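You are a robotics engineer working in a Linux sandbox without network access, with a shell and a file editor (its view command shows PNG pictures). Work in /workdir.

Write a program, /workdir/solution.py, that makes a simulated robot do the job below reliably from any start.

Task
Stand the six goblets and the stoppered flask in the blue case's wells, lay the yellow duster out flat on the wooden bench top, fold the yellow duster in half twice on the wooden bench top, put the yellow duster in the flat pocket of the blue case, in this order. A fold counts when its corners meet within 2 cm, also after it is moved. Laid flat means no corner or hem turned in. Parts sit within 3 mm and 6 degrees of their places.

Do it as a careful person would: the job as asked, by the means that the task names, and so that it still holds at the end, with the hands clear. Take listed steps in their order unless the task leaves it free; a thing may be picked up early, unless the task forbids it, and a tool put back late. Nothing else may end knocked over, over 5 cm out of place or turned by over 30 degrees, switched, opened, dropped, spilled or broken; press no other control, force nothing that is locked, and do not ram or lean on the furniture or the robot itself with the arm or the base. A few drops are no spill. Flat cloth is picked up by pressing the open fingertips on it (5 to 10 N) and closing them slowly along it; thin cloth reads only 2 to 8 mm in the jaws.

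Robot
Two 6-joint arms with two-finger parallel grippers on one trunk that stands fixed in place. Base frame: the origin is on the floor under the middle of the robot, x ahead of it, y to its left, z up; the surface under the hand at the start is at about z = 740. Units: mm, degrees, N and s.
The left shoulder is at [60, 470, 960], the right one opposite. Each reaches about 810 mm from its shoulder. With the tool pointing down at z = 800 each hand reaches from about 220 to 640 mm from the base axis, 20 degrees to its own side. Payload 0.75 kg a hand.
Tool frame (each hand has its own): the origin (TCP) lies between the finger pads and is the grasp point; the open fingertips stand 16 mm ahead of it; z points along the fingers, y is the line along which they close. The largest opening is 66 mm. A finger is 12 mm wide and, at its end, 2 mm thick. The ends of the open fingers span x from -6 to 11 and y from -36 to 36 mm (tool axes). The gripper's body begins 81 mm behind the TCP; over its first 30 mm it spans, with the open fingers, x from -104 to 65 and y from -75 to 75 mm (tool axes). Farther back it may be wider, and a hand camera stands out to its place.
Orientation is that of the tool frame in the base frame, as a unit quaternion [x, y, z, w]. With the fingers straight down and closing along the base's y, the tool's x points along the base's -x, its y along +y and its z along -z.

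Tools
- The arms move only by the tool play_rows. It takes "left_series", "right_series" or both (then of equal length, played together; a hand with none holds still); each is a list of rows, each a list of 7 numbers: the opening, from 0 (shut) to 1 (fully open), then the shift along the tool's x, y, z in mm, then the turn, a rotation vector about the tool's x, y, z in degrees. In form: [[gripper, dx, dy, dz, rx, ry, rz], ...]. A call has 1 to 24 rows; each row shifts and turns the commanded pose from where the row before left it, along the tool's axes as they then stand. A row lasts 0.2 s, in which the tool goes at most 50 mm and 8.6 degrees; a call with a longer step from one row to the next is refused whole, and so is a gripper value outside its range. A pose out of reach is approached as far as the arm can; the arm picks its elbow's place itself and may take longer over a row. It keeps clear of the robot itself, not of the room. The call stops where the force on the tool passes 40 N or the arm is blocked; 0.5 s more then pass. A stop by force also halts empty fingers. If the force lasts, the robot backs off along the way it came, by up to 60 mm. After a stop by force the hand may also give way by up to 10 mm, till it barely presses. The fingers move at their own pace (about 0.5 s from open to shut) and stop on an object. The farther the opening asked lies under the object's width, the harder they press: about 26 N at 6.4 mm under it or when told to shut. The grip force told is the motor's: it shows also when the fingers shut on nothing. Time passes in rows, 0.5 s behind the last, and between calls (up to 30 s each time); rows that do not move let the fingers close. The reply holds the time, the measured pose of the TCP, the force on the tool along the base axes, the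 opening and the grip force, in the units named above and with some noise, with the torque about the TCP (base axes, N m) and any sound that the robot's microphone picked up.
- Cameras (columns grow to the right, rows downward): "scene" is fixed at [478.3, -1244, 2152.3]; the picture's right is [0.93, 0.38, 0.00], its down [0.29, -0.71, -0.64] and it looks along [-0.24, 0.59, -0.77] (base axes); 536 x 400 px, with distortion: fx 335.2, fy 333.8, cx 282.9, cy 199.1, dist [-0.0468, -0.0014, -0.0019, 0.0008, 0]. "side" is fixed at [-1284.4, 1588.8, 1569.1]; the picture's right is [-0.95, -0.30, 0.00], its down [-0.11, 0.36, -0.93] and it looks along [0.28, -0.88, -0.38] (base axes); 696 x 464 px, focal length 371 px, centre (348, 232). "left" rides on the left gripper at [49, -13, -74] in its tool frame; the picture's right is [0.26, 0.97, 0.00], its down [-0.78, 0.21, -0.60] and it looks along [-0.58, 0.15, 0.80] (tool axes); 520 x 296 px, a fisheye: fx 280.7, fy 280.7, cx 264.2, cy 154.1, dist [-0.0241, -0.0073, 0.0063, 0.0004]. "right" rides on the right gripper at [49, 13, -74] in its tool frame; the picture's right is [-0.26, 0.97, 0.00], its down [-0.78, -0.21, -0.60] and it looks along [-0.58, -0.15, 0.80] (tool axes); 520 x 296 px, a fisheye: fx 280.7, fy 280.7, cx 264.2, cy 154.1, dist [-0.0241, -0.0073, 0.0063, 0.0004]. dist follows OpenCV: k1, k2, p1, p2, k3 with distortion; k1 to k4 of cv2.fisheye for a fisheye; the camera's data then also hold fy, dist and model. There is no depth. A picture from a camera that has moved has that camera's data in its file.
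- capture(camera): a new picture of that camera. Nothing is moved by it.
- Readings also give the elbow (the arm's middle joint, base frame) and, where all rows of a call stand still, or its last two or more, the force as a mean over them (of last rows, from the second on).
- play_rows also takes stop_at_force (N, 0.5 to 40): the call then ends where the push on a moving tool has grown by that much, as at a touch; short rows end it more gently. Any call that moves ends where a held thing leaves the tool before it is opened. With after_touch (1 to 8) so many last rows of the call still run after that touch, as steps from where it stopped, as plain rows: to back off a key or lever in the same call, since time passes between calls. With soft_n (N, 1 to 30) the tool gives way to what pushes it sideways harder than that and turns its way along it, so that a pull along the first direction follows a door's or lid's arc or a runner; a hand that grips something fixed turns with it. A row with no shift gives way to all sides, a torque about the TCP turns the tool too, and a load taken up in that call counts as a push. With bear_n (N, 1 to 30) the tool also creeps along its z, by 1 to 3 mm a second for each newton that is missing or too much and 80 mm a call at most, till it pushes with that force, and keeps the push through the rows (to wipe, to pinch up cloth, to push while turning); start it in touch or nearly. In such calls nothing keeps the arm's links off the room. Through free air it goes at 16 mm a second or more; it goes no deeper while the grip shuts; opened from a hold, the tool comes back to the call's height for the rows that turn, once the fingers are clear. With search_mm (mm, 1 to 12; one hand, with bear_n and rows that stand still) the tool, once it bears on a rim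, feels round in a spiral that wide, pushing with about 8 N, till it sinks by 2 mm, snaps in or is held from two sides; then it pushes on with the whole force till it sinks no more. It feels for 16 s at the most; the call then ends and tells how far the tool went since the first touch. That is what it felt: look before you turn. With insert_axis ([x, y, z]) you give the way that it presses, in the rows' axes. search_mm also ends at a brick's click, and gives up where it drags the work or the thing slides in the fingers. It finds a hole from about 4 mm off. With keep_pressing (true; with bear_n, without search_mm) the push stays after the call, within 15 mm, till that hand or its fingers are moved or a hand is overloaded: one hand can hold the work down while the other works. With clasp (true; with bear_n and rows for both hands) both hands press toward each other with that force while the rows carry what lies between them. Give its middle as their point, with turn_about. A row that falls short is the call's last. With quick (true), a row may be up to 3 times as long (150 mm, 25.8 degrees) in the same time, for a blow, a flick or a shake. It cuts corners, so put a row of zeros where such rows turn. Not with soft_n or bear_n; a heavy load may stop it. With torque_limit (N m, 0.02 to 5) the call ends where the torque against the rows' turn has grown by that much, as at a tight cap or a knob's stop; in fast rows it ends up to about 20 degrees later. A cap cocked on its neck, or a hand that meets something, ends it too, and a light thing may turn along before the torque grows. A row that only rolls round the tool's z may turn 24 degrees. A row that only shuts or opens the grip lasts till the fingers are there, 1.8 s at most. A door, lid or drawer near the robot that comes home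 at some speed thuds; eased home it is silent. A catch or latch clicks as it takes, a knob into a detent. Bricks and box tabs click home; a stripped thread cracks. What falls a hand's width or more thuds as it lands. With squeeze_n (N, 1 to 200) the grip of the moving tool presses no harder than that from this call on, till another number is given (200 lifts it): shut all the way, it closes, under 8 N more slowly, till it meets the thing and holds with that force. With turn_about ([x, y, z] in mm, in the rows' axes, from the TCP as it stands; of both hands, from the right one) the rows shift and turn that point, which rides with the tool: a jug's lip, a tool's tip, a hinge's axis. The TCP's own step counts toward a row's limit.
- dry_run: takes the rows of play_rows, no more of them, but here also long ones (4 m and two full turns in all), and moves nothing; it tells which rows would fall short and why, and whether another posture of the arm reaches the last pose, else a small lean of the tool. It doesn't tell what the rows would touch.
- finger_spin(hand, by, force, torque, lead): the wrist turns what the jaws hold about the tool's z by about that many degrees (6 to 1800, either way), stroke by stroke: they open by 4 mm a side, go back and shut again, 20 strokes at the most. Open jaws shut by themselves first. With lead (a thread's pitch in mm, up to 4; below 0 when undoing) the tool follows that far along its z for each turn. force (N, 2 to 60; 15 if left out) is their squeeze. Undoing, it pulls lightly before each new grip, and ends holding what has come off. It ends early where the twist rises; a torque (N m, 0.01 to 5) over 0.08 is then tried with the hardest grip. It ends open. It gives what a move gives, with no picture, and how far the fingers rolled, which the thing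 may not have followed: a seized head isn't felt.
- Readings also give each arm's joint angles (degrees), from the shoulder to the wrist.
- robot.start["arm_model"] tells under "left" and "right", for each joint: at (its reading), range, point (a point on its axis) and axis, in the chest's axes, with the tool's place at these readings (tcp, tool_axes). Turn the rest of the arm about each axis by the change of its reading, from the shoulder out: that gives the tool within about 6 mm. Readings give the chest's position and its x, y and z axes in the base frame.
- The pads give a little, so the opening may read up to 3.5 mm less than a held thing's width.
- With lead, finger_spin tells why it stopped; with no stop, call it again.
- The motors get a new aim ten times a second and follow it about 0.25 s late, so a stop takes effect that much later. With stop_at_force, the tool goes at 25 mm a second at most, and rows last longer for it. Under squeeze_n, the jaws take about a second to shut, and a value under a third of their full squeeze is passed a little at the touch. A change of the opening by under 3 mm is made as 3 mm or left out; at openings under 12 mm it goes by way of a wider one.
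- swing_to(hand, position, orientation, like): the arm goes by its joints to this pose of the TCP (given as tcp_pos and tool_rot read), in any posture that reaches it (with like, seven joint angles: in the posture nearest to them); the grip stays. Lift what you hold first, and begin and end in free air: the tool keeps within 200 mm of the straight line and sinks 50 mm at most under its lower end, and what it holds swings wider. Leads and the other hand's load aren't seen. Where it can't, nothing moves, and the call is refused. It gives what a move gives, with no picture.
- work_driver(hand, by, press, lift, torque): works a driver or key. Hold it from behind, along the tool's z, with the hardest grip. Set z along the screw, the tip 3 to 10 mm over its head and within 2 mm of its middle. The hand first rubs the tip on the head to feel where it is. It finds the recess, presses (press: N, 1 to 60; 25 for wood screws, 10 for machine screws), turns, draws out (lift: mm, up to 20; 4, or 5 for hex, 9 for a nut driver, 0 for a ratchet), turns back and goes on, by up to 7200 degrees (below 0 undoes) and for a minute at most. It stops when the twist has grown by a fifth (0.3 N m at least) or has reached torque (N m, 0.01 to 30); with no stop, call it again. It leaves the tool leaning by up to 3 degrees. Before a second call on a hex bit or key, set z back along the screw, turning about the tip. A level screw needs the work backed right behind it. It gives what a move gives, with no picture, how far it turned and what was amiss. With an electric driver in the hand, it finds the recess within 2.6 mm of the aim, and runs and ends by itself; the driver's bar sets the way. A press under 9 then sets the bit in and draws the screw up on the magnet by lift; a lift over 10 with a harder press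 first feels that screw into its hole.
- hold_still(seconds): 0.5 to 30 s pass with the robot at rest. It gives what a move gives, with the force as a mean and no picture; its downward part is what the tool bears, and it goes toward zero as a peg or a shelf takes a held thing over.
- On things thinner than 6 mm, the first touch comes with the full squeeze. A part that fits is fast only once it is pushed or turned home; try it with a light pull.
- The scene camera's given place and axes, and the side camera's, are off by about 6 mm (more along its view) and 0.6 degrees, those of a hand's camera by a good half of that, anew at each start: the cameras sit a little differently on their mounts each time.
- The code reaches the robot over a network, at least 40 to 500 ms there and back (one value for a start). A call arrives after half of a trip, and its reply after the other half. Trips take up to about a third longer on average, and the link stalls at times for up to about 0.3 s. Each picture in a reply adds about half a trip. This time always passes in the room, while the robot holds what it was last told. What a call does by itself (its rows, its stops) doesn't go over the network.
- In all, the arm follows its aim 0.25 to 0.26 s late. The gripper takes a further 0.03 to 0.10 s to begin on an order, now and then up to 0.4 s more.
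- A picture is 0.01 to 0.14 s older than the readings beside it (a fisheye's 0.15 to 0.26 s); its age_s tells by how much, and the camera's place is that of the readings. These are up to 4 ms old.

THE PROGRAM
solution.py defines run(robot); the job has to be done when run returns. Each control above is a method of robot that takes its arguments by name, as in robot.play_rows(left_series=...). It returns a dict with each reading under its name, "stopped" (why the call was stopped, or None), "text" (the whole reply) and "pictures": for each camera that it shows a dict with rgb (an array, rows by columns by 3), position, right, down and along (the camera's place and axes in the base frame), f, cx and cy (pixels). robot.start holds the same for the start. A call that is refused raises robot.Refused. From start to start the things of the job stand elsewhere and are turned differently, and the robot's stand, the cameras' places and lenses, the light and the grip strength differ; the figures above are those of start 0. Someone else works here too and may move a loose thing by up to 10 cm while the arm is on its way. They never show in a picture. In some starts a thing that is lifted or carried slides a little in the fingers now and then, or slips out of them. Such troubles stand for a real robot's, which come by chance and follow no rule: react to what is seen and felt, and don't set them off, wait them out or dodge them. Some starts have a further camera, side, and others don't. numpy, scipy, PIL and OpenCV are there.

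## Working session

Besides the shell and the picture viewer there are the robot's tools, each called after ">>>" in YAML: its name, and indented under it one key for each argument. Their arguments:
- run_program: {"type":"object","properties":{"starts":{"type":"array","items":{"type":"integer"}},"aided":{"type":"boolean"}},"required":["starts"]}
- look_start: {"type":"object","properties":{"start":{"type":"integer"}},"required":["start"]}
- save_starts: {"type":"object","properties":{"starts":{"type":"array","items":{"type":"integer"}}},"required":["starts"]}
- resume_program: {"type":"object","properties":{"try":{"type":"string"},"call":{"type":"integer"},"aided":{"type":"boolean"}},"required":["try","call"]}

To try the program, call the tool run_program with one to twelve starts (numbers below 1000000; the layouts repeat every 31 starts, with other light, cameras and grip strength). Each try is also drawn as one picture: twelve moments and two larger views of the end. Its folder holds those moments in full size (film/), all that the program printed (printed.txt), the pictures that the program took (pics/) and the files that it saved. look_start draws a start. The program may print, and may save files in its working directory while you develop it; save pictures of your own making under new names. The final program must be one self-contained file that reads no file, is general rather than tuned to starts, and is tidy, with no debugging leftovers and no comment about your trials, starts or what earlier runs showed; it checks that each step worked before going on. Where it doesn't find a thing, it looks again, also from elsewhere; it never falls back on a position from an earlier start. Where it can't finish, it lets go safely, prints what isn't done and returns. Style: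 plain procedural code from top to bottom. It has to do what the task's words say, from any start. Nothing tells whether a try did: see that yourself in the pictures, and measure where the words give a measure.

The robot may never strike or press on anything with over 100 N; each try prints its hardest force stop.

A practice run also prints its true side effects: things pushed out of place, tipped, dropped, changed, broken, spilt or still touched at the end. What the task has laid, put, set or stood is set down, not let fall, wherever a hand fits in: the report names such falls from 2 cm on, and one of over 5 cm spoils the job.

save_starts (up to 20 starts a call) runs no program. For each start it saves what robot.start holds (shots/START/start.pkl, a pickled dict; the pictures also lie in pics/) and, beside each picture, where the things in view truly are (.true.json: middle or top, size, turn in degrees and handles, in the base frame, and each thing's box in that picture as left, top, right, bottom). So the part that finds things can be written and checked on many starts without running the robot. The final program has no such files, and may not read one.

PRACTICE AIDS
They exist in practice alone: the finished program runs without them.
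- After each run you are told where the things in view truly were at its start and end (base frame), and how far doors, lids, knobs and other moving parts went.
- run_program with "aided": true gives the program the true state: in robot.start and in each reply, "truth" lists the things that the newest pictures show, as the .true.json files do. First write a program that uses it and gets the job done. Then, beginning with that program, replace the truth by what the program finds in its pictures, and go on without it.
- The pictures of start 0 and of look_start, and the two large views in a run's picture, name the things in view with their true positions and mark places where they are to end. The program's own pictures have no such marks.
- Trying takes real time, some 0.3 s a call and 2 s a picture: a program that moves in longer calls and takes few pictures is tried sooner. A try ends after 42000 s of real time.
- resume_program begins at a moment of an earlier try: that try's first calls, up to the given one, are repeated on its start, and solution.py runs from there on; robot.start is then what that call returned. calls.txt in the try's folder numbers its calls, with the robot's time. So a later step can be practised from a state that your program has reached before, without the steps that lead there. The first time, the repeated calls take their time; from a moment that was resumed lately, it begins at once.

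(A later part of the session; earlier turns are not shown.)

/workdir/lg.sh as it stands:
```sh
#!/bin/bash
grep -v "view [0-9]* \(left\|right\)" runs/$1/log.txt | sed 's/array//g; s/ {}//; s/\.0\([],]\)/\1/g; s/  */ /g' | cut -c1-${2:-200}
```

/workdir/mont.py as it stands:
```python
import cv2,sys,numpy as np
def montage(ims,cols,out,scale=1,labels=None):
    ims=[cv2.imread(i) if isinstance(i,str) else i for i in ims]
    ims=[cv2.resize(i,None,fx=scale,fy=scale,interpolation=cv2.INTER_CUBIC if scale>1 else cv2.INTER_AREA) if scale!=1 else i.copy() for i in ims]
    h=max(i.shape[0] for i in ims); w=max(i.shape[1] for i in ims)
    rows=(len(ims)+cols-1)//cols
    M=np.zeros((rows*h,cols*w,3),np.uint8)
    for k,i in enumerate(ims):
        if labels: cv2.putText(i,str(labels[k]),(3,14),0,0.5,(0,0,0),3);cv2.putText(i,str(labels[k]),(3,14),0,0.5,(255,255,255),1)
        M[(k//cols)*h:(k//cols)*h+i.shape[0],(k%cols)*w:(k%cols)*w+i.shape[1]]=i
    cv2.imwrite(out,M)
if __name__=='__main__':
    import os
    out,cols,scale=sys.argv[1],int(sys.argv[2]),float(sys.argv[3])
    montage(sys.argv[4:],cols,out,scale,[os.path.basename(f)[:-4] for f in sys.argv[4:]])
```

```bash
cd /workdir && cat src/b_see.py src/c_room.py
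```

```text
# ---------------------------------------------------------------- pictures

def told_camera(picture):
    u, _, vt = np.linalg.svd(np.array([picture["right"], picture["down"], picture["along"]]).T)
    return pose(picture["position"], u @ vt)


def project(view, points, T=None):
    """Pixels of world points in a hand camera's picture."""
    T = view["T"] if T is None else T
    c = (np.asarray(points, float) - T[:3, 3]) @ T[:3, :3]
    r = np.hypot(c[..., 0], c[..., 1]) + 1e-9
    a = np.arctan2(r, c[..., 2])
    k, a2 = view["dist"], np.minimum(a * a, 2.0)
    scale = a * (1 + a2 * (k[0] + a2 * (k[1] + a2 * (k[2] + a2 * k[3])))) / r
    return np.stack([view["f"] * scale * c[..., 0] + view["cx"], view["fy"] * scale * c[..., 1] + view["cy"]], -1)


def rays(view, pixels):
    """World directions of pixels."""
    pixels = np.asarray(pixels, float)
    x, y = (pixels[..., 0] - view["cx"]) / view["f"], (pixels[..., 1] - view["cy"]) / view["fy"]
    d = np.hypot(x, y) + 1e-9
    a, k = d, view["dist"]
    for _ in range(5):
        a2 = a * a
        a = d / (1 + a2 * (k[0] + a2 * (k[1] + a2 * (k[2] + a2 * k[3]))))
    return np.stack([np.sin(a) * x / d, np.sin(a) * y / d, np.cos(a)], -1) @ view["T"][:3, :3].T


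def on_level(view, pixels, z):
    """Where the rays of pixels meet the height z."""
    d, eye = rays(view, pixels), view["T"][:3, 3]
    return eye + d * ((z - eye[2]) / np.minimum(d[..., 2], -1e-3))[..., None]


def sample(image, pixels, outside=0.0):
    flat = np.asarray(pixels, np.float32).reshape(-1, 2)
    count = len(flat)
    grid = np.resize(flat, (count // 1024 + 1, 1024, 2))
    got = cv2.remap(image, grid[..., 0], grid[..., 1], cv2.INTER_LINEAR,
                    borderMode=cv2.BORDER_CONSTANT, borderValue=(outside,) * 4)
    return got.reshape(-1, *image.shape[2:])[:count].reshape(*np.shape(pixels)[:-1], *image.shape[2:])


def level_grid(x0, x1, y0, y1, z, step):
    x, y = np.meshgrid(np.arange(x0, x1, step), np.arange(y0, y1, step), indexing="ij")
    return np.stack([x, y, np.full(x.shape, float(z))], -1)


def chroma(colour):
    c = np.asarray(colour, float) + 8
    return c / c.sum(-1, keepdims=True)


def disk(radius):
    return cv2.getStructuringElement(cv2.MORPH_ELLIPSE, (2 * radius + 1,) * 2)


def grown(mask, radius):
    return cv2.dilate(mask.astype(np.uint8), disk(radius)) > 0


def finger_mask(views):
    """The pixels that the open fingers cover: those that stay dark and grey from picture to picture."""
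    smooth = np.array([cv2.GaussianBlur(view["image"], (0, 0), 1.0) for view in views])
    top, low = smooth.max(-1), smooth.min(-1)
    dull = np.mean((top < 150) & (top - low < 14 + 0.18 * top), axis=0) > 0.7
    _, labels = cv2.connectedComponents(cv2.morphologyEx(dull.astype(np.uint8), cv2.MORPH_OPEN, disk(2)))
    mask = np.zeros(labels.shape, np.uint8)
    for label in np.argsort(-np.bincount(labels.ravel())[1:])[:2] + 1:
        cv2.drawContours(mask, cv2.findContours((labels == label).astype(np.uint8), cv2.RETR_EXTERNAL,
                                                cv2.CHAIN_APPROX_SIMPLE)[0], -1, 1, -1)
    return grown(cv2.morphologyEx(mask, cv2.MORPH_CLOSE, disk(22)), 5)


def snap(hand):
    """A picture from the hand's camera, placed by the arm model."""
    view = dict(WORLD["robot"].capture(camera=hand)["pictures"][hand])
    arm = ARM[hand]
    q = joints_for(hand, told_camera(view) @ inverse(arm["mount"]), arm["q"])
    if q is None or np.abs(q - arm["q"]).max() > 3:
        q = arm["q"]
    view.update(hand=hand, q=q, width=arm["width"], image=view["rgb"].astype(np.float32),
                T=camera_model(hand, q)[0], fixed=False)
    dev_view(view)  #DEV
    return view


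# ---------------------------------------------------------------- the case as a landmark

# The case's frame: origin under its middle, x from the pocket to the wells.
GOBLET_WELLS = [(118, 72), (60, 72), (60, 24), (118, -72), (60, -24), (60, -72)]
FLASK_WELL = (118, 0)
SHADES = dict(rim=(85, 100, 160), wall=(25, 25, 50), red=(195, 65, 85), shade=(110, 35, 50),
              felt=(65, 130, 95), trim=(190, 150, 100), wood=(160, 122, 88))


def case_edges(eye):
    """The edges of case and board seen from `eye`: points, tangents, normals, colours on both sides."""
    parts = []

    def add(points, tangents, normals, inner, outer):
        parts.append([np.broadcast_to(np.asarray(v, float), points.shape)
                      for v in (points, tangents, normals, SHADES[inner], SHADES[outer])])

    def straight(a, b, normal, inner, outer, visible=True):
        if visible:
            points = np.linspace(a, b, int(length(np.subtract(b, a)) / 7))[1:-1]
            add(points, unit(np.subtract(b, a)), normal, inner, outer)

    height = max(eye[2] - RIM, 1.0)
    for s in (-1, 1):
        out, n = (eye[1] * s - 100) / height, (0, s, 0)
        straight((-155, 100 * s, RIM), (155, 100 * s, RIM), n, "rim",
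                 "wall" if out > 0.1 else "felt" if s < 0 else "wood", not 0 < out < 0.1)
        straight((-151, 96 * s, RIM), (30, 96 * s, RIM), n, "wall" if out < -0.1 else "red", "rim",
                 not -0.12 < out < -0.02)
        straight((30, 96 * s, RIM), (151, 96 * s, RIM), n, "red", "rim", out > -0.15)
        out, n = (eye[0] * s - 155) / height, (s, 0, 0)
        straight((155 * s, -100, RIM), (155 * s, 100, RIM), n, "rim", "wall" if out > 0.1 else "wood",
                 out > 0.1 or out < (-0.5 if s > 0 else 0))
        straight((151 * s, -96, RIM), (151 * s, 96, RIM), n, "wall" if out < -0.1 and s < 0 else "red", "rim",
                 out > -0.3 if s > 0 else not -0.12 < out < -0.02)
        straight((159 * s, -287.3, BOARD), (159 * s, -120, BOARD), n, "felt", "trim")
    straight((30, -96, INSERT), (30, 96, INSERT), (1, 0, 0), "shade", "red", eye[0] < 10)
    straight((-155, -100, BOARD), (155, -100, BOARD), (0, 1, 0), "felt", "wall", (-eye[1] - 100) / height > 0.15)
    straight((-159, -287.3, BOARD), (159, -287.3, BOARD), (0, 1, 0), "trim", "felt")
    ring = np.array([toward(a) for a in range(0, 360, 20)])
    for (x, y), radius in [(well, 15.05) for well in GOBLET_WELLS] + [(FLASK_WELL, 23.2)]:
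        add((x, y, INSERT) + radius * ring, np.cross(UP, ring), ring, "shade", "red")
    return [np.concatenate(column) for column in zip(*parts)]


def edge_normals(view, T, points, tangents, normals):
    """Pixels of edge points, and the edges' normals in the picture."""
    at = project(view, points, T)
    along = unit(project(view, points + tangents, T) - at)
    n = np.stack([-along[:, 1], along[:, 0]], 1)
    return at, n * np.sign(((project(view, points + normals, T) - at) * n).sum(1))[:, None]


def profiles(image, at, n, offsets):
    """The picture along lines across an edge."""
    along = np.stack([n[:, 1], -n[:, 0]], 1)[:, None]
    pixels = at[:, None] + offsets[None, :, None] * n[:, None]
    return sum(sample(image, pixels + k * along) for k in (-1, 0, 1)) / 3


def best_steps(slope, merit, offsets):
    """For each profile the place of its best peak of slope, and that peak's merit."""
    peak = np.zeros(slope.shape, bool)
    peak[:, 1:-1] = (slope[:, 1:-1] >= slope[:, :-2]) & (slope[:, 1:-1] > slope[:, 2:])
    merit = np.where(peak, merit, 0)
    rows, j = np.arange(len(slope)), np.clip(merit.argmax(1), 1, len(offsets) - 2)
    a, b, c = slope[rows, j - 1], slope[rows, j], slope[rows, j + 1]
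    return offsets[j] + 0.25 * (a - c) / np.minimum(a - 2 * b + c, -1e-6), merit[rows, j]


def inside(view, pixels, margin=3):
    rows, columns = view["rgb"].shape[:2]
    return np.all((pixels > margin) & (pixels < np.array([columns, rows]) - 1 - margin), -1)


def find_case_edges(view, T, reach):
    """Look for the case's edges within `reach` pixels of where a camera at T (case frame) sees them."""
    points, tangents, normals, inner, outer = case_edges(T[:3, 3])
    at, n = edge_normals(view, T, points, tangents, normals)
    use = inside(view, at)
    points, at, n, inner, outer = points[use], at[use], n[use], inner[use], outer[use]
    if not len(points):
        return points, at, n
    offsets = np.arange(-reach - 2, reach + 2.1, 0.5)
    colours = profiles(view["image"], at, n, offsets)
    slope = 2 * gaussian_filter1d((colours * unit(outer - inner)[:, None]).sum(-1), 1.3, axis=1, order=1)[:, 4:-4]
    wrong = 0
    for seen, shade in ((colours[:, :-8], inner), (colours[:, 8:], outer)):
        thin = (shade == SHADES["rim"]).all(1) | (shade == SHADES["trim"]).all(1)
        off = np.linalg.norm(chroma(seen) - chroma(shade)[:, None], axis=-1)
        wrong = np.maximum(wrong, np.where(thin, 0.4, 1.0)[:, None] * off / 0.15)
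    shift, merit = best_steps(slope, slope * np.exp(-wrong ** 2) * (wrong < 1), offsets[4:-4])
    good = merit > 2.5
    return points[good], (at + shift[:, None] * n)[good], n[good]


def pixel_slopes(view, T, points, n):
    """How far edge points move along their normals for each nudge of the camera."""
    at = project(view, points, T)
    return np.stack([((project(view, points, nudged(T, 0.01 * e)) - at) * n).sum(1) / 0.01 for e in np.eye(6)], 1)


def track_case(view, guess, doubt):
    """The camera's pose from the case's edges, starting at `guess`; with its weight and the edges that fit."""
    to_case, prior = inverse(WORLD["case"]), np.linalg.inv(doubt)
    spread = 5 * np.sqrt(np.trace(doubt[3:, 3:])) + 1.2 * np.sqrt(np.trace(doubt[:3, :3]))
    T, H, fits = guess, np.zeros((6, 6)), 0
    for reach in [r for r in (22, 14, 8) if r < 3 * spread] + [5, 3, 2]:
        points, found, n = find_case_edges(view, to_case @ T, reach)
        if len(points) < 15:
            return guess, np.zeros((6, 6)), 0
        points, scale = carry(WORLD["case"], points), max(0.4, reach / 6)
        J = pixel_slopes(view, T, points, n)
        for _ in range(5):
            miss = ((found - project(view, points, T)) * n).sum(1)
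            w = 1 / (1 + (miss / scale) ** 2) / (1.5 * scale) ** 2
            H = J.T @ (w[:, None] * J)
            T = nudged(T, np.linalg.solve(H + prior, J.T @ (w * miss) + prior @ gap(guess, T)))
        fits = int((np.abs(miss) < 0.5).sum())
        if reach == 2 and fits < 0.55 * len(points):
            fits = 0
    return T, H, fits


def match_case(view):
    """Rough pose of the case as this picture shows it, or None."""
    step = 5.0
    grid = level_grid(100, 850, -600, 600, 770, step)
    r, g, b = np.moveaxis(sample(view["image"], project(view, grid)), -1, 0)
    lit = np.maximum(np.maximum(r, g), b) > 95
    red = np.where((r > 1.7 * g) & (r > 1.4 * b) & (b > 0.9 * g) & lit, 1.0, -0.7 * lit).astype(np.float32)
    green = ((g > 1.25 * r) & (g > 1.05 * b) & (g > 50)).astype(np.float32)
    patch, best = level_grid(-330, 331, -330, 331, 0, step), (0, None)
    for yaw in range(-180, 180, 4):
        x, y, _ = np.moveaxis(patch @ turn(2, yaw), -1, 0)
        lining = (np.abs(x) < 151) & (np.abs(y) < 96)
        border = (np.abs(x) < 185) & (np.abs(y) < 130) & ~lining
        felt = (np.abs(x) < 159) & (y < -100) & (y > -287)
        score = sum(cv2.filter2D(layer, -1, kernel.astype(np.float32), borderType=cv2.BORDER_CONSTANT)
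                    for layer, kernel in ((red, lining), (-np.maximum(red, 0), border), (0.5 * green, felt)))
        at = np.unravel_index(score.argmax(), score.shape)
        if score[at] > best[0]:
            best = (score[at], pose([*grid[at][:2], 0], turn(2, yaw)))
    return best[1] if best[0] > 1200 else None


POSE_NOISE = np.diag(np.array([0.6, 0.6, 0.7, 0.12, 0.12, 0.12]) ** 2)


def fix_view(view, guess=None):
    """Correct a picture's pose by the case, if it shows, and learn the arm's errors from it."""
    hand = view["hand"]
    C, J = camera_model(hand, view["q"])
    T, H, fits = track_case(view, C if guess is None else guess, J @ ARM[hand]["doubt"] @ J.T + 3 * POSE_NOISE)
    view.update(T=C, fixed=fits >= (40 if len(ARM[hand]["sightings"]) > 3 else 120))
    if view["fixed"]:
        view["T"] = T
        if fits >= 90:
            weight = np.linalg.inv(np.linalg.inv(H + 1e-6 * np.eye(6)) + POSE_NOISE)
            ARM[hand]["sightings"] = (ARM[hand]["sightings"] + [(view["q"], T, weight)])
            fit_errors(hand)
    dev_print("view", view.get("id"), hand, "fits", fits, "off", gap(T, C).round(1))  #DEV
    return view


def look(hand):
    return fix_view(snap(hand))


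def viewing_pose(hand, target, yaw, tilt, distance):
    """The tool's pose that shows `target` in the open upper middle of its camera's picture."""
    R = aimed(yaw, tilt)
    sight = R @ unit([-0.40, 0.10 * SIDE[hand], 0.91])
    return pose(np.asarray(target) - distance * sight - R @ ARM[hand]["mount"][:3, 3], R)


def park(hand):
    go(hand, pose([300, 430 * SIDE[hand], 1010], aimed(0)))


def recentre(hand):
    """Move the case, and all seen by it, so that this arm's base stands where it is told."""
    arm = ARM[hand]
    level = np.array([1, 1, 0, 0, 0, 0]) * arm["errors"][:6]
    level[5] = arm["errors"][5] - SIDE[hand] * arm["errors"][6]
    back = inverse(base_error(hand, level))
    WORLD["case"] = back @ WORLD["case"]
    arm["sightings"] = [(q, back @ T, weight) for q, T, weight in arm["sightings"]]
    arm["errors"][[0, 1, 5, 6]] = 0
    fit_errors(hand)


def calibrate(hand):
    """Find the case and look at it from several sides, to learn how this arm's readings are off."""
    for y in (0, 150, -150, 300, -300):
        spot = [450, y, RIM] if "case" not in WORLD else carry(WORLD["case"], [0, y / 3, RIM])
        T = viewing_pose(hand, spot, bearing(hand, spot) * 0.6, 10, 340)
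        if not reachable(hand, T):
            continue
        go(hand, T, grip=FULL, rest=1)
        view = snap(hand)
        seen = match_case(view)
        if seen is None:
            continue
        known = "case" in WORLD
        WORLD.setdefault("case", seen)
        if fix_view(view, WORLD["case"] @ inverse(seen) @ view["T"])["fixed"]:
            break
        if not known:
            del WORLD["case"]
    else:
        raise GiveUp("the blue case was not found")
    middle, views = carry(WORLD["case"], [20, -20, RIM]), [view]
    for swing, tilt, distance in ((-30, 10, 300), (-55, -5, 260), (-10, 30, 260), (25, 25, 330),
                                  (60, 5, 280), (15, -8, 230), (-5, 5, 360)):
        for more in (0, 8, 16, 24, 32):
            T = viewing_pose(hand, middle, bearing(hand, middle) - SIDE[hand] * swing, tilt + more, distance)
            if T[2, 3] > 915 and reachable(hand, T):
                go(hand, T, rest=1)
                views.append(look(hand))
                break
    if len(ARM[hand]["sightings"]) < 4:
        raise GiveUp("the %s camera does not make out the case" % hand)
    ARM[hand]["fingers"] = finger_mask(views)
    if not ARM[OTHER[hand]]["sightings"]:
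        recentre(hand)


# ---------------------------------------------------------------- keeping clear

FINGERTIP = np.array([4.0, 0.0, TIP])


def box_shell(low, high, step=9.0):
    axes = [np.linspace(a, b, int(np.ceil((b - a) / step)) + 1) for a, b in zip(low, high)]
    grid = np.stack(np.meshgrid(*axes, indexing="ij"), -1).reshape(-1, 3)
    return grid[np.any((grid == low) | (grid == high), axis=1)]


def gripper_body(hand):
    """Points on the rail, the camera, the bracket opposite it and the wrist, in the tool frame."""
    camera_y = -13 * SIDE[hand]
    return np.vstack([box_shell((-36, -76, -100), (26, 76, -76), 12),
                      box_shell((20, camera_y - 13, -98), (65, camera_y + 13, -73)),
                      box_shell((-110, -24, -140), (-36, 24, -92), 13),
                      box_shell((-38, -22, -225), (20, 22, -100), 22)])


BODY = {hand: gripper_body(hand) for hand in SIDE}


def finger_points(width):
    """Points on both fingers at an opening, in the tool frame."""
    points = []
    for back in (0, 4, 8, 13, 19, 26, 34, 43, 53, 64, 76, 90):
        for x in np.linspace(max(-0.44 * back, -31), min(8 + 0.25 * back, 27), 3 if back < 15 else 5):
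            for y in (0.06 * back, min(2 + 0.38 * back, 27)):
                points += [(x, s * (width / 2 + y), TIP - back) for s in (-1, 1)]
    return np.array(points)


def box_distance(points, low, high):
    out = np.maximum(np.subtract(low, points), np.subtract(points, high))
    return np.linalg.norm(np.maximum(out, 0), axis=-1) + np.minimum(out.max(-1), 0)


def rod_distance(points, a, b, radius):
    """Distance from a cylinder with the axis from a to b."""
    axis, offset = unit(np.subtract(b, a)), points - np.asarray(a)
    along = offset @ axis
    out = np.stack([np.linalg.norm(offset - along[:, None] * axis, axis=1) - radius,
                    np.maximum(-along, along - length(np.subtract(b, a)))], 1)
    return np.linalg.norm(np.maximum(out, 0), axis=1) + np.minimum(out.max(1), 0)


def case_distance(points):
    """Distance from the board, the case's walls and its insert."""
    p = carry(inverse(WORLD["case"]), points)
    boxes = [((-165, -293, 700), (165, 107, BOARD)), ((-155, -100, 700), (155, 100, POCKET)),
             ((30, -100, 700), (155, 100, INSERT)), ((-155, -100, 700), (-151, 100, RIM)),
             ((151, -100, 700), (155, 100, RIM)), ((-155, -100, 700), (155, -96, RIM)),
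             ((-155, 96, 700), (155, 100, RIM))]
    return np.min([box_distance(p, low, high) for low, high in boxes], axis=0)


def clearance(hand, T, width, rods=None):
    """How far the gripper at T stays from the case and from the things (rods) that stand about."""
    body = carry(T, BODY[hand])
    points = np.vstack([carry(T, finger_points(width)), body])
    low = points[points[:, 2] < 960]
    room = body[:, 2].min() - BENCH
    if len(low):
        room = min([room, case_distance(low).min()]
                   + [rod_distance(low, *rod).min() for rod in (WORLD.get("rods", []) if rods is None else rods)])
    return float(room)
```

```bash
cd /workdir && cat src/d_cloth_see.py src/e_cloth.py
```

```text
# ---------------------------------------------------------------- seeing the duster

MAP_ORIGIN = np.array([180.0, -300.0])
MAP_SHAPE = (640, 1060)


def yellowness(view):
    """Over 1 where a pixel shows the duster, about 0 on the bench."""
    r, g, b = np.moveaxis(cv2.GaussianBlur(view["image"], (0, 0), 0.7) + 6, -1, 0)
    hue = np.log(g / b) - 0.9 * np.log(r / g)
    wood = (np.abs(hue - 0.08) < 0.17) & (r > 1.1 * g) & (g > 1.1 * b) & (g > 60) & (r < 255)
    base, redness = (np.median(hue[wood]), np.median((r / g)[wood])) if wood.sum() > 500 else (0.06, 1.22)
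    unclipped = np.where(r > 255, np.maximum(r, np.minimum(g, 240) * redness), r)
    score = (np.log(g / b) - 0.9 * np.log(unclipped / g) - base) / 0.2
    score = np.maximum(score, np.where(b < 0.96 * g, (g - 238) / 15, 0))
    return np.where((r > 0.95 * g) & (g > 35), np.minimum(score, 2), 0).astype(np.float32)


def map_points(cells):
    return np.asarray(cells, float) + MAP_ORIGIN


def bench_map(view, z=BENCH + 1):
    """The picture's yellowness on a 1 mm map of the level z; nan where it does not show."""
    x, y = MAP_ORIGIN
    grid = level_grid(x, x + MAP_SHAPE[0], y, y + MAP_SHAPE[1], z, 1.0)
    pixels = project(view, grid)
    score = np.where(ARM[view["hand"]]["fingers"], np.nan, yellowness(view)).astype(np.float32)
    flat = sample(score, pixels, np.nan)
    eye = view["T"][:3, 3]
    flat[np.hypot(grid[..., 0] - eye[0], grid[..., 1] - eye[1]) > 1.5 * (eye[2] - z)] = np.nan
    return flat


def largest_patch(mask):
    """The largest joined part of a mask, with its holes filled."""
    mask = cv2.morphologyEx(mask.astype(np.uint8), cv2.MORPH_OPEN, disk(1))
    contours, _ = cv2.findContours(mask, cv2.RETR_EXTERNAL, cv2.CHAIN_APPROX_NONE)
    patch = np.zeros(mask.shape, np.uint8)
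    if contours:
        cv2.drawContours(patch, [max(contours, key=cv2.contourArea)], -1, 1, -1)
    return patch > 0


def outline_of(patch):
    """Points 1 mm apart round a patch of the map, anticlockwise."""
    contour = max(cv2.findContours(patch.astype(np.uint8), cv2.RETR_EXTERNAL, cv2.CHAIN_APPROX_NONE)[0], key=len)
    points = gaussian_filter1d(map_points(contour[:, 0, ::-1]), 1.0, axis=0, mode="wrap")
    if np.sum(points[:, 0] * np.roll(points[:, 1], -1) - points[:, 1] * np.roll(points[:, 0], -1)) < 0:
        points = points[::-1]
    points = np.vstack([points, points[:1]])
    run = np.r_[0, np.cumsum(np.linalg.norm(np.diff(points, axis=0), axis=1))]
    return np.stack([np.interp(np.arange(0, run[-1], 1.0), run, column) for column in points.T], 1)


def cross2(a, b):
    return a[..., 0] * b[..., 1] - a[..., 1] * b[..., 0]


def fit_line(points):
    """A point on the line through points, its direction from first to last, and their scatter round it."""
    middle = points.mean(0)
    along = np.linalg.svd(points - middle, full_matrices=False)[2][0]
    along = along * np.sign(along @ (points[-1] - points[0]) + 1e-9)
    return middle, along, float(np.std(cross2(along, points - middle)))


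def straight_run(points):
    """How far points go on nearly straight from their first."""
    for n in range(20, len(points), 5):
        middle, along, _ = fit_line(points[:n])
        if np.abs(cross2(along, points[:n] - middle)).max() > 1.6 + 0.015 * n:
            return n - 5
    return len(points)


def find_corners(outline, doubtful):
    """The outline's pointed places, each with its angle, how blunt it is and how far its sides run straight."""
    count, corners = len(outline), []
    before, after = outline - np.roll(outline, 9, 0), np.roll(outline, -9, 0) - outline
    bend = np.degrees(np.arctan2(cross2(before, after), (before * after).sum(1)))
    for i in np.flatnonzero((bend > 38) & (bend == maximum_filter1d(bend, 17, mode="wrap"))):
        sides = [(i + s * np.arange(4, min(300, count // 2))) % count for s in (1, -1)]
        sides = [side[:np.argmax(np.r_[doubtful[side], True])] for side in sides]
        if doubtful[i] or min(map(len, sides)) < 22:
            continue
        (p, a, rough_a), (q, b, rough_b) = (fit_line(outline[side[:22]]) for side in sides)
        angle = np.degrees(np.arctan2(cross2(a, b), a @ b)) % 360
        if not 25 < angle < 150:
            continue
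        at = p + a * cross2(q - p, b) / cross2(a, b)
        corners.append(dict(at=at, tip=outline[i], sides=(a, b), inward=unit(a + b), angle=angle,
                            blunt=np.linalg.norm(outline - at, axis=1).min(), rough=max(rough_a, rough_b),
                            runs=[straight_run(outline[side]) + 4 for side in sides]))
    return corners


def shape_from(flat):
    """The duster as a map shows it, or None."""
    patch = largest_patch(np.nan_to_num(flat) > 1)
    if patch.sum() < 1500:
        return None
    outline = outline_of(patch)
    cells = np.rint(outline - MAP_ORIGIN).astype(int)
    doubtful = grown(np.isnan(flat) & ~patch, 3)[cells[:, 0], cells[:, 1]]
    return dict(patch=patch, outline=outline, doubtful=doubtful, area=float(patch.sum()),
                middle=map_points(np.argwhere(patch).mean(0)), corners=find_corners(outline, doubtful))


def steep_view(hand, spot, distance, turned=0.0):
    """A reachable pose that shows a spot of the bench as much from above as the arm can."""
    target = [spot[0], spot[1], BENCH]
    for tilt in range(-20, 41, 5):
        for swing in (0, -30, 30, -60, 60, -90):
            T = viewing_pose(hand, target, bearing(hand, target) + turned + SIDE[hand] * swing, tilt, distance)
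            if reachable(hand, T) and length((T[:3, 3] - shoulder(hand))[:2]) > 215:
                return T
    return None


def survey(spot):
    """Map the duster with the left camera, looking again wherever its outline is hidden."""
    flat, shape = np.full(MAP_SHAPE, np.nan, np.float32), None
    for _ in range(5):
        T = steep_view("left", spot, 400)
        if T is None:
            break
        go("left", T, grip=FULL, rest=2)
        new = bench_map(snap("left"))
        flat = np.where(np.isnan(flat), new, flat)
        shape = shape_from(flat)
        if shape is None or shape["doubtful"].sum() < 6:
            break
        hidden = shape["outline"][shape["doubtful"]]
        far = hidden[np.argmax(np.linalg.norm(hidden - spot[:2], axis=1))]
        spot = hidden[np.linalg.norm(hidden - far, axis=1) < 120].mean(0)
    dev_shape(shape, flat)  #DEV
    return shape


# ---------------------------------------------------------------- handling the duster

PINCH_OPENING = 36.0
PINCH_INSET = 28.0               # from a corner, along its diagonal


def tip_of(hand):
    return carry(tool(hand), FINGERTIP)


def yaw_of(hand):
    return heading(tool(hand)[:2, 1]) - 90


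def tips_at(hand, spot, height, yaw, tilt=0.0):
    """The pose with the fingertips `height` over a spot of the bench, tilted as far as the reach needs."""
    tip = np.array([spot[0], spot[1], BENCH + height])
    for t in np.arange(tilt, 91, 2.0):
        R = aimed(yaw, t)
        T = pose(tip - R @ FINGERTIP, R)
        if reachable(hand, T) and reachable(hand, shifted(T, 8 * toward(bearing(hand, tip)))):
            return T
    return None


def together(goals, speed=25.0, **options):
    """Move the hands at once, each in a straight line to its pose."""
    if any(T is None for T in goals.values()):
        raise GiveUp("the duster is out of reach")
    n = max(len(line(tool(hand), T, speed)) for hand, T in goals.items())
    paths = {}
    for hand, T in goals.items():
        q, paths[hand] = ARM[hand]["q"], joint_path(hand, line(tool(hand), T, n=n))
        if paths[hand] is None:
            paths[hand] = list(np.linspace(q, true_joints(hand, T, q), n + 1)[1:])
    return follow(paths, **options)


def board_side():
    """How far to the left the board reaches."""
    return float(carry(WORLD["case"], [[-165, 107, 0], [165, 107, 0]])[:, 1].max())


def holds_cloth(hand):
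    return ARM[hand]["grip"] == 0 and ARM[hand]["width"] > 0.7


def pinch_pose(hand, spot, yaw):
    """The pose for a pinch, if the arm reaches it and keeps clear there."""
    T = tips_at(hand, spot, 4, yaw)
    if T is None or T[2, 2] > -0.7 or clearance(hand, shifted(T, -4 * UP), PINCH_OPENING) < 7:
        return None
    return T


def pinch(hand, T, opening=PINCH_OPENING, force=6):
    """Press the fingertips on the cloth, close them along it and lift a little."""
    if length(tool(hand)[:2, 3] - T[:2, 3]) > 60:
        go(hand, raised(hand, T, np.clip(tool(hand)[2, 3] - T[2, 3], 60, 170)), grip=opening)
    go(hand, raised(hand, T, 40), grip=opening)
    move(hand, T, speed=14)
    press = dict(bear_n=force, insert_axis=(T[:3, :3].T @ -UP).tolist())
    play({hand: still_rows(hand, 6)}, **press)
    dev_print("pinch", hand, carry(T, FINGERTIP).round(), "yaw", round(yaw_of(hand)), "tilt", round(np.degrees(np.arccos(-T[2, 2]))), "down", gap(tool(hand), T).round(1), ARM[hand]["force"])  #DEV
    for _ in range(3):
        widths = np.r_[np.arange(ARM[hand]["width"] - 4, 0, -4), 0, 0, 0]
        if not play({hand: [[w / FULL, 0.05 * (-1) ** k, 0, 0, 0, 0, 0] for k, w in enumerate(widths)]}, **press):
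            break
    ARM[hand]["grip"] = 0.0
    dev_print(" shut", gap(tool(hand), T).round(1), "width", ARM[hand]["width"])  #DEV
    move(hand, raised(hand, T, 14), speed=12)
    anchor(hand)
    return holds_cloth(hand)


def let_go(hands, rise=70.0):
    for hand in hands:
        ARM[hand]["grip"] = 24.0
    play({hand: still_rows(hand, 2) for hand in hands})
    together({hand: raised(hand, tool(hand), rise) for hand in hands}, speed=18)


def pinch_spot(shape, corner, yaw):
    """The place nearest to a corner where both fingertips stand on the cloth."""
    depth = cv2.distanceTransform(shape["patch"].astype(np.uint8), cv2.DIST_L2, 5)
    spots = level_grid(-45, 46, -45, 46, 0, 1.0)[..., :2].reshape(-1, 2) + corner["tip"]
    across = (PINCH_OPENING / 2 + 1) * toward(yaw + 90)[:2]
    margin = np.min([sample(depth, (spots + s * across - MAP_ORIGIN)[:, ::-1]) for s in (-1, 0, 1)], axis=0)
    cost = np.linalg.norm(spots - corner["tip"], axis=1) + 4 * np.maximum(6 - margin, 0)
    return spots[cost.argmin()] if margin[cost.argmin()] > 2 else corner["tip"] + 20 * corner["inward"]


def cornerness(corner):
    """From 0 to 1: how much a pointed place looks like one of the cloth's own corners, lying flat."""
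    sides = np.minimum(corner["runs"], 130) / 130
    return float(np.exp(-((corner["angle"] - 90) / 28) ** 2 - (corner["blunt"] / 7) ** 2 - (corner["rough"] / 2) ** 2)
                 * (0.3 + 0.45 * sides.min() + 0.25 * sides.max()))


def hem_between(shape, a, b):
    """How far the outline strays from the straight line between two corners, the better way round."""
    outline = shape["outline"]
    i, j = sorted(int(np.linalg.norm(outline - c["tip"], axis=1).argmin()) for c in (a, b))
    off = np.abs(cross2(unit(b["tip"] - a["tip"]), outline - a["tip"]))
    return min(off[i:j + 1].mean(), np.r_[off[j:], off[:i + 1]].mean())


def plan_pinch(hand, shape, corner, turned=0.0):
    """A pinch near a corner, across its diagonal if possible, after which the wrist can turn by `turned`."""
    ahead, plans = bearing(hand, corner["tip"]), []
    for flip in (0, 180):
        for off in (0, -15, 15, -30, 30, -50, 50, -75, 75):
            yaw = ahead + wrapped(heading(corner["inward"]) + flip + off - ahead)
            bend = max(abs(yaw - ahead), abs(yaw + turned - bearing(hand, (350, 300))))
            if bend < (60 if hand == "right" else 140):
                plans.append((abs(off) + 0.1 * bend, yaw))
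    for _, yaw in sorted(plans):
        T = pinch_pose(hand, pinch_spot(shape, corner, yaw), yaw)
        if T is not None:
            return T
    return None


def best_pair(shape):
    """Two pointed places that are likely the ends of one hem: one for the right hand, one for the left."""
    corners = [c for c in shape["corners"] if plan_pinch("left", shape, c) is not None]
    best = (-np.inf, None, None)
    for a in corners:
        near = plan_pinch("right", shape, a) is not None
        ease = 0.25 if near else 0.2 - length(a["tip"] - shoulder("right")[:2]) / 3000
        for b in corners:
            apart = length(a["tip"] - b["tip"])
            if apart > 90:
                score = (cornerness(a) + cornerness(b) + ease + min(apart, 240) / 200 - max(apart - 275, 0) / 40
                         - min(hem_between(shape, a, b), 30) / 40)
                best = max(best, (score, a, b), key=lambda entry: entry[0])
    return best[1:]


def hand_over(shape, corner):
    """Drag a corner with the left hand to where the right hand can pinch it."""
    goal = np.array([305.0, board_side() + 65])
    if not pinch("left", plan_pinch("left", shape, corner)):
        return let_go(["left"])
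    spot, yaw = tip_of("left")[:2], yaw_of("left")
    if length(spot - goal) > 110:
        ahead = bearing("left", goal)
        yaw = ahead + np.clip(wrapped(yaw - ahead) + wrapped(heading(spot - goal) - heading(corner["inward"])), -130, 130)
    together({"left": tips_at("left", goal + 25 * unit(spot - goal), 22, yaw)}, speed=22)
    together({"left": tips_at("left", goal, 5, yaw)}, speed=12)
    let_go(["left"])


def held_line(x, height, span, yaws, y=None):
    y = board_side() + 55 if y is None else y
    return {"right": tips_at("right", (x, y), height, yaws["right"]),
            "left": tips_at("left", (x, y + span), height, yaws["left"])}


def stretch():
    """Draw the left hand outward till the cloth between the hands is taut; returns the span."""
    for _ in range(3):
        before = tip_of("left")
        outward = unit((before - tip_of("right")) * [1, 1, 0])
        play({"left": still_rows("left", 16)}, bear_n=2, insert_axis=(tool("left")[:3, :3].T @ outward).tolist())
        dev_print("stretch", (tip_of("left") - before).round(1), "span", round(length(tip_of("left") - tip_of("right"))), [(ARM[h]["width"], ARM[h]["force"]) for h in ARM])  #DEV
        if length(tip_of("left") - before) < 25:
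            break
    span = length(tip_of("left") - tip_of("right"))
    move("left", shifted(tool("left"), -12 * outward))
    anchor("left")
    return span


def take_both(shape, a, b):
    """Pinch one corner with each hand; returns the hands' yaws for a hem held across, or None."""
    turned = wrapped(90 - heading(b["tip"] - a["tip"]))
    poses = {"right": plan_pinch("right", shape, a), "left": plan_pinch("left", shape, b, turned)}
    if any(T is None for T in poses.values()):
        return None
    park("left")
    for hand, T in poses.items():
        if not pinch(hand, T):
            let_go([h for h in ARM if ARM[h]["grip"] == 0])
            return None
    return {"right": np.clip(yaw_of("right") + turned, 45, 70), "left": yaw_of("left") + turned}


def hang(yaws):
    """Lift the duster clear of the bench with both hands and draw it taut; returns the span."""
    span = length(tip_of("left") - tip_of("right"))
    together(held_line(340, 200, span, yaws))
    together(held_line(340, 330, span, yaws))
    return stretch() - 6


def sweep(stations, span, yaws, speed=20.0):
    """Lead the held hem through stations (x, height) in one smooth move."""
    paths = {hand: [] for hand in ARM}
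    poses = {hand: tool(hand) for hand in ARM}
    for x, height in stations:
        goals = held_line(x, height, span, yaws)
        if any(T is None for T in goals.values()):
            raise GiveUp("the duster is out of reach")
        n = max(len(line(poses[hand], T, speed)) for hand, T in goals.items())
        for hand, T in goals.items():
            q = paths[hand][-1] if paths[hand] else ARM[hand]["q"]
            paths[hand] += (joint_path(hand, line(poses[hand], T, n=n), q)
                            or list(np.linspace(q, true_joints(hand, T, q), n + 1)[1:]))
        poses = goals
    return follow(paths)


# How far the hands are ahead of the lower hem, and how high, while hanging cloth comes to lie on the bench.
LAYING = np.array([(0, 272), (40, 240), (92, 200), (170, 130), (236, 62), (262, 22), (280, 5)])


def open_out(shape, a, b, longer=0.0):
    """Lift the duster by two pointed places and lay it down so that its lower hem lies near."""
    yaws = take_both(shape, a, b)
    if yaws is None:
        return
    span = hang(yaws)
    dev_scene(); dev_report("hanging")  #DEV
    sweep([(262, 335)] + [(262 + ahead, height + longer) for ahead, height in LAYING[:4]] + [(425, 70), (410, 28)], span, yaws)
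    let_go(list(ARM))


def lay_flat(shape, a, b):
    """Lift the duster by its two near corners and draw it down flat toward the robot."""
    yaws = take_both(shape, a, b)
    if yaws is None:
        return
    span = hang(yaws)
    sweep([(568, 300)], span, yaws)
    play({hand: still_rows(hand, 4) for hand in ARM})
    WORLD["held"] = span, yaws; dev_mark("hung")  #DEV
    sweep([(568 - ahead, height) for ahead, height in LAYING], span, yaws)
    dev_mark("laid"); dev_scene(); snap("left"); snap("right"); dev_report("laid")  #DEV
    let_go(list(ARM))
```

```bash
cd /workdir && cat src/z_dev.py src/t_lib.py src/t_cloth1.py show.py; ls runs; ls runs/011_start5 | head -30
```

```text
# ---------------------------------------------------------------- development harness
import pickle, time, traceback
DEV = dict(views=[], calls=[], lines=[], n=0)
RESUME = None
np.set_printoptions(linewidth=200, suppress=True, precision=1)


class Spy:
    def __init__(self, robot):
        self._r, self.start, self.Refused = robot, robot.start, robot.Refused
        DEV["truth"] = robot.start.get("truth"); DEV["clock"] = robot.start.get("clock")

    def __getattr__(self, name):
        def call(**k):
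            DEV["n"] += 1
            r = getattr(self._r, name)(**k)
            DEV["truth"] = r.get("truth")
            for t in dev_truth("blue presentation case"): WORLD.setdefault("true_case", np.r_[t["centre"][:2], 0])
            DEV["clock"] = r.get("clock", DEV.get("clock"))
            DEV["calls"].append((DEV["n"], name, {a: b for a, b in k.items() if "series" not in a}, r["text"], r.get("truth")))
            return r
        return call


def dev_print(*a):
    DEV["lines"].append("[%d %.0fs] " % (DEV["n"], DEV.get("clock") or 0) + " ".join(str(x) for x in a))


def dev_view(view):
    view["id"] = len(DEV["views"]); view["call"] = DEV["n"]; view["truth"] = DEV.get("truth")
    view["tools"] = {h: tool(h) for h in ARM}; view["mount"] = mount(view["hand"]); view["case"] = WORLD.get("case")
    DEV["views"].append(view)


def dev_truth(name):
    return [t for t in DEV.get("truth") or [] if t["name"] == name]


def dev_map():
    """truth frame -> program frame"""
    return WORLD["case"] @ pose(-WORLD["true_case"])


def dev_cloth():
    t = dev_truth("yellow duster")
    if not t:
        dev_scene(); t = dev_truth("yellow duster")
    if not t:
        return None
    return carry(dev_map(), t[0]["own_corners"])


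def dev_report(tag):
    t = dev_truth("yellow duster")
    if t:
        c = dev_cloth()
        dev_print(tag, "open", t[0]["lies_open"], "top", t[0]["top_z"], "corners", c.round().tolist(),
                  "sides", [round(length(c[i] - c[(i + 1) % 4])) for i in range(4)], {k: v for k, v in t[0].items() if k not in ("name", "centre", "corners", "top_z", "own_corners", "lies_open", "box")})


def dev_mark(name):
    dev_print("MARK", name, "call", DEV["n"])
    pickle.dump((DEV["n"], ARM, {k: v for k, v in WORLD.items() if k not in ("robot", "views")}), open("mark_%s.pkl" % name, "wb"))


def dev_resume(robot):
    if not RESUME:
        return False
    import base64
    DEV["n"], arm, world = pickle.loads(base64.b64decode(RESUME))
    for h in ARM: ARM[h].update(arm[h])
    WORLD.update(world); WORLD["robot"] = robot
    if "left_tcp_pos" in robot.start: take_readings(robot.start)
    return True


def dev_scene():
    WORLD["robot"].capture(camera="scene")


def dev_save():
    for v in DEV["views"]:
        for k in [k for k, x in v.items() if k != "rgb" and isinstance(x, np.ndarray) and x.size > 20000]:
            del v[k]
    pickle.dump(dict(views=DEV["views"], calls=DEV["calls"], arm=ARM, world={k: v for k, v in WORLD.items() if k != "robot"},
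                     extra=DEV.get("extra"), shown=DEV.get("shown")), open("log.pkl", "wb"))
    open("log.txt", "w").write("\n".join(DEV["lines"]) + "\n")


def run(robot):
    t = time.time()
    try:
        main(Spy(robot))
    except Exception:
        dev_print(traceback.format_exc()); print(traceback.format_exc()[-600:])
    dev_print("real time", round(time.time() - t))
    dev_save()


def dev_draw(shape, flat, views, truth=None, centre=None):
    c = np.rint(centre if centre is not None else (shape["middle"] if shape else np.array([450, 250])))
    G = level_grid(c[0] - 200, c[0] + 200, c[1] - 200, c[1] + 200, BENCH + 1, 1.0)[::-1, ::-1]
    im = np.zeros((400, 400, 3), np.float32); done = np.zeros((400, 400), bool)
    for v in views:
        v.setdefault("image", v["rgb"].astype(np.float32))
        px = project(v, G); ok = sample((~ARM[v["hand"]]["fingers"]).astype(np.float32), px) > 0.99
        im[ok & ~done] = sample(v["image"], px)[ok & ~done]; done |= ok
    im = im.astype(np.uint8).copy()
    P = lambda p: (int(round(c[1] + 199 - p[1])), int(round(c[0] + 199 - p[0])))
    if shape:
        for p, d in zip(shape["outline"][::3], shape["doubtful"][::3]): cv2.circle(im, P(p), 0, (255, 0, 0) if d else (0, 0, 255), -1)
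        for k in shape["corners"]:
            cv2.line(im, P(k["at"]), P(k["at"] + 20 * k["inward"]), (255, 0, 255), 1)
            cv2.putText(im, "%d %.1f %.1f %d/%d" % (k["angle"], k["blunt"], k["rough"], *k["runs"]), (min(max(P(k["at"])[0] - 50, 0), 280), P(k["at"] - 14 * k["inward"])[1] + 4), 0, 0.36, (0, 0, 0), 1, cv2.LINE_AA)
    if truth is not None:
        for i, p in enumerate(truth):
            cv2.circle(im, P(p), 4, (0, 160, 0) if p[2] < 745 else (255, 0, 0), 1); cv2.putText(im, str(i), (P(p)[0] + 4, P(p)[1] - 4), 0, 0.4, (0, 110, 0), 1)
    return im


def dev_shape(shape, flat, tag="map"):
    views = [v for v in DEV["views"][DEV.get("mapped", 0):] if v["width"] > 60 and v["T"][2, 3] > 950][-5:] if tag == "map" else DEV["views"][-1:]
    DEV["mapped"] = len(DEV["views"])
    t = dev_truth("yellow duster")
    v = DEV["views"][-1]; v["tag"] = tag; v["group"] = [w["id"] for w in views]
    DEV.setdefault("shown", {})[v["id"]] = dev_draw(shape, flat, views, dev_cloth() if t and "true_case" in WORLD else None)
    dev_print(tag, "view", v["id"], "n", len(views), "area", shape and shape["area"], "open", t and t[0]["lies_open"])


def dev_begin(robot):
    if not dev_resume(robot):
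        wake_up(robot)
        park("left"); calibrate("right"); park("right"); calibrate("left")
        anchor("left"); dev_mark("cal")


def show_corner(c):
    return "%s q%.2f" % (c["tip"].round(), cornerness(c))


def main(robot):
    dev_begin(robot)
    shape = survey(np.array([400.0, 250.0]))
    a, b = best_pair(shape)
    lay_flat(shape, a, b); park("right")
    shape = survey(np.array([400, board_side() + 170])); dev_report("flat"); anchor("left"); dev_mark("flat")
import sys,pickle,numpy as np,cv2
from mont import montage
# show.py OUT cols scale RUN:id,id,... [file.png ...]
ims=[];lab=[]
for a in sys.argv[4:]:
    if a.endswith('.png'): ims.append(cv2.imread(a)); lab.append(a.split('/')[-1]); continue
    raw=a.endswith('!'); a=a.rstrip('!')
    run,ids=a.split(':'); L=pickle.load(open(f'runs/{run}/log.pkl','rb')); V=L['views']; S=L.get('shown') or {}
    sel=[]
    for p in ids.split(','):
        if '~' in p: x,y=p.split('~'); sel+=list(range(len(V)))[int(x or 0):(int(y) if y else None)]
        elif p.lstrip('-').isdigit(): sel.append(int(p))
        else: sel+=[v['id'] for v in V if v.get('tag')==p]
    for i in sel: ims.append((S.get(V[i]['id'],V[i]['rgb']) if not raw else V[i]['rgb'])[:,:,::-1].copy()); lab.append(f"{run.split('start')[1]}:{V[i]['id']} c{V[i]['call']} {V[i].get('tag','')}")
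montage(ims,int(sys.argv[2]),sys.argv[1],float(sys.argv[3]),lab)
003_start0
004_start1
004_start3
005_start14
005_start4
005_start5
005_start7
006_start0
007_start19
007_start5
008_start1
008_start4
009_start17
009_start5
010_start5
011_start17
011_start5
012_start5
013_start5
014_start5
015_start5
calls.txt
film
film.png
log.pkl
log.txt
mark_cal.pkl
mark_r0.pkl
mark_r1.pkl
mark_r2.pkl
mark_r3.pkl
mark_r4.pkl
pics
printed.txt
solution.py
```

View /workdir/start0/pics/000_scene.png

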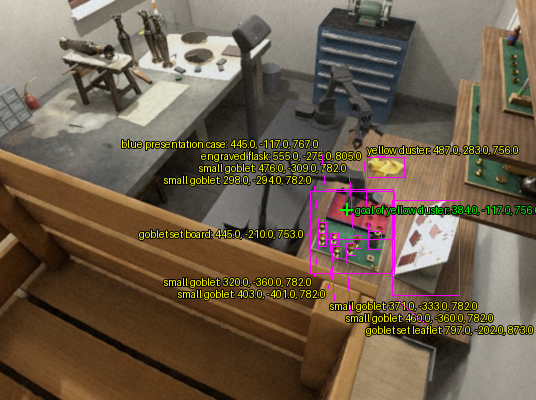

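```bash
cd /workdir && ./lg.sh 015_start5; ./lg.sh 014_start5; cat shots/0/pics/*scene*.true.json | head -150
```

```text
[114 201s] map view 1 n 2 area 30995.0 open 0.4
[119 213s] pinch right [300. 133. 744.] yaw 84 tilt 22 down [ 2.5 2.9 -1.5 0.6 -0.1 0.1] [-4.1 -9.5 9.2]
[120 222s] shut [ 3.4 5.7 -1.5 1.3 -0.4 0. ] width 2.0
[126 231s] pinch left [324. 367. 744.] yaw -52 tilt 0 down [ 2.5 -1. -1.7 -0.2 -0.5 -0.3] [ 1.1 0.3 10.2]
[127 241s] shut [ 1.8 -2.8 -1.6 -0.2 -0.4 -0.1] width 6.9
[132 251s] stretch [1.5 6.7 0.5] span 241 [(2.1, ([ 2.8, -3.6, 0.7])), (2, ([ 1.9, 5.9, -3.6]))]
[134 253s] Traceback (most recent call last):
 File "solution.py", line 1279, in run
 main(Spy(robot))
 ~~~~^^^^^^^^^^^^
 File "solution.py", line 1331, in main
 lay_flat(shape, a, b); park("right")
 ~~~~~~~~^^^^^^^^^^^^^
 File "solution.py", line 1179, in lay_flat
 sweep([(568, 300)], span, yaws)
 ~~~~~^^^^^^^^^^^^^^^^^^^^^^^^^^
 File "solution.py", line 1148, in sweep
 raise GiveUp("the duster is out of reach")
<run_path>.GiveUp: the duster is out of reach

[134 253s] real time 142
[114 201s] map view 1 n 2 area 30989.0 open 0.4
[114 201s] round 0 open 0.4 top 778.0 corners [[431, 93, 741], [282, 123, 745], [312, 384, 741], [374, 340, 743]] sides [152, 263, 76, 253]
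[114 201s] MARK r0 call 114
[114 201s] pair [281. 122.] q0.75 [311. 383.] q0.73
[119 214s] pinch right [298. 133. 744.] yaw 84 tilt 22 down [ 1.7 2.2 -1.2 0.6 -0.3 0.2] [ -4.6 -10.9 9.2]
[120 228s] shut [ 3.3 4. -1.3 1.1 -0.3 -0. ] width 2.3
[126 237s] pinch left [323. 367. 744.] yaw -53 tilt 0 down [ 1.2 -0.7 -1.5 0. 0. -0.2] [-1.1 0.6 10.6]
[127 240s] shut [ 1.5 -2.1 -1.6 0. -0.3 -0.2] width 1.8
[132 250s] stretch [ 1.7 7.5 -0. ] span 242 [(1.8, ([ 3.3, -3.2, 1.1])), (2.3, ([ 2.5, 7.1, -2.3]))]
[137 257s] hanging open 0.13 top 1009.0 corners [[532, 125, 756], [531, 145, 983], [522, 398, 1002], [543, 397, 771]] sides [228, 254, 232, 273]
[146 270s] MARK laid call 146
[155 284s] map view 4 n 3 area 59276.0 open 0.76
[155 284s] round 1 open 0.76 top 764.0 corners [[475, 116, 746], [283, 149, 754], [264, 400, 744], [478, 393, 741]] sides [195, 253, 214, 277]
[155 284s] MARK r1 call 155
[155 284s] pair [259. 134.] q0.71 [473. 117.] q0.38
[160 296s] pinch right [276. 149. 744.] yaw 45 tilt 26 down [ 0.7 5.2 -0.8 0.9 -0.3 0. ] [ -3.6 -12.4 7.8]
[161 304s] shut [ 4.9 7.4 -0.7 1.6 -0.7 -0.4] width 2.0
[167 313s] pinch left [461. 133. 744.] yaw -55 tilt 0 down [ 1. -1.7 -2.1 -0.4 -0.1 0.1] [-9.4 7.7 8.7]
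[168 318s] shut [ 1.7 -5.8 -2. -0.8 -0.7 0.1] width 1.7
[173 329s] stretch [ 2.8 13.5 -1.6] span 203 [(1.7, ([ 4.6, -3.2, 0.9])), (2, ([ 2.2, 6.8, -3.7]))]
[176 331s] hanging open 0.15 top 1096.0 corners [[365, 349, 1079], [354, 156, 1096], [322, 122, 859], [309, 361, 847]] sides [194, 242, 240, 239]
[189 354s] map view 6 n 2 area 38714.0 open 0.5
[189 354s] round 2 open 0.5 top 778.0 corners [[436, 348, 759], [435, 162, 765], [265, 119, 743], [282, 374, 741]] sides [186, 176, 255, 157]
[189 354s] MARK r2 call 189
[189 354s] pair [263. 121.] q0.21 [280. 372.] q0.93
[194 365s] pinch right [275. 136. 744.] yaw 36 tilt 24 down [ 1. 2.5 -2.1 0.6 -0.3 -0.3] [ -4.6 -14.7 8.9]
[195 367s] stopped: stopped in row 6 (right hand): the held thing left the tool; the commanded pose is now the measured one
[195 367s] shut [ 3.3 2. -2.1 0.6 -0.6 -0.1] width 11.7
[201 377s] pinch left [296. 355. 744.] yaw -50 tilt 0 down [-0.6 -0. -1.3 0. 0.1 -0.3] [ 0.6 -0.4 10.2]
[202 385s] shut [ 0.2 -0.4 -1.3 -0. -0.2 -0.2] width 2.0
[203 387s] stopped: stopped in row 2 (left hand): the held thing left the tool; the commanded pose is now the measured one
[207 394s] real time 489
{"time_s": 0.0, "things": [{"name": "small goblet", "centre": [298.0, -294.0, 782.0], "size": [34.0, 34.0, 60.0], "yaw": -166.0, "tilt": 0, "foot_top_z": [752.0, 812.0], "box": [318, 222, 326, 233]}, {"name": "small goblet", "centre": [320.0, -360.0, 782.0], "size": [34.0, 34.0, 60.0], "yaw": -90.0, "tilt": 0, "foot_top_z": [752.0, 812.0], "box": [318, 233, 326, 246]}, {"name": "small goblet", "centre": [403.0, -401.0, 782.0], "size": [34.0, 34.0, 60.0], "yaw": -44.0, "tilt": 0, "foot_top_z": [752.0, 812.0], "box": [332, 246, 341, 258]}, {"name": "small goblet", "centre": [371.0, -333.0, 782.0], "size": [34.0, 34.0, 60.0], "yaw":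 104.0, "tilt": 0, "foot_top_z": [752.0, 812.0], "box": [330, 233, 338, 244]}, {"name": "small goblet", "centre": [476.0, -309.0, 782.0], "size": [34.0, 34.0, 60.0], "yaw": 21.0, "tilt": 0, "foot_top_z": [752.0, 812.0], "box": [353, 235, 361, 248]}, {"name": "small goblet", "centre": [460.0, -360.0, 782.0], "size": [34.0, 34.0, 60.0], "yaw": -90.0, "tilt": 0, "foot_top_z": [752.0, 812.0], "box": [346, 243, 355, 255]}, {"name": "engraved flask", "centre": [555.0, -275.0, 805.0], "size": [51.0, 51.0, 107.0], "yaw": -90.0, "tilt": 0, "foot_top_z": [752.0, 859.0], "box": [368, 231, 381, 249]}, {"name": "flask stopper", "centre": [586.0, -402.0, 771.0], "size": [22.0, 22.0, 39.0], "yaw": -147.0, "tilt": 0, "foot_top_z": [752.0, 791.0]}, {"name": "yellow duster", "centre": [487.0, 283.0, 756.0], "corners": [[419.0, 335.0, 764.0], [460.0, 209.0, 745.0], [578.0, 273.0, 745.0], [607.0, 349.0, 741.0]], "top_z": 792.0, "own_corners": [[417.0, 275.0, 741.0], [419.0, 335.0, 764.0], [610.0, 336.0, 741.0], [460.0, 209.0, 745.0]], "lies_open": 0.25, "box": [367, 157, 404, 177]}, {"name": "wooden bench top", "top": [630.0, 10.0, 740.0], "size": [1180.0, 780.0], "yaw": 90.0}, {"name": "flat pocket of the blue case", "top": [384.0, -117.0, 756.0], "size": [190.0, 179.0], "yaw": 90.0}, {"name": "goblet set board", "centre": [445.0, -210.0, 753.0], "size": [400.0, 330.0, 26.0], "yaw": -90.0, "tilt": 0, "foot_top_z": [740.0, 766.0], "box": [310, 191, 394, 273]}, {"name": "blue presentation case", "centre": [445.0, -117.0, 767.0], "size": [200.0, 310.0, 30.0], "yaw": -90.0, "tilt": 0, "foot_top_z": [752.0, 782.0], "box": [325, 189, 393, 239]}, {"name": "goblet set leaflet", "centre": [797.0, -202.0, 873.0], "size": [420.0, 193.0, 265.0], "yaw": -97.0, "tilt": 0, "foot_top_z": [740.0, 1005.0],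 "box": [392, 200, 459, 295]}]}
```

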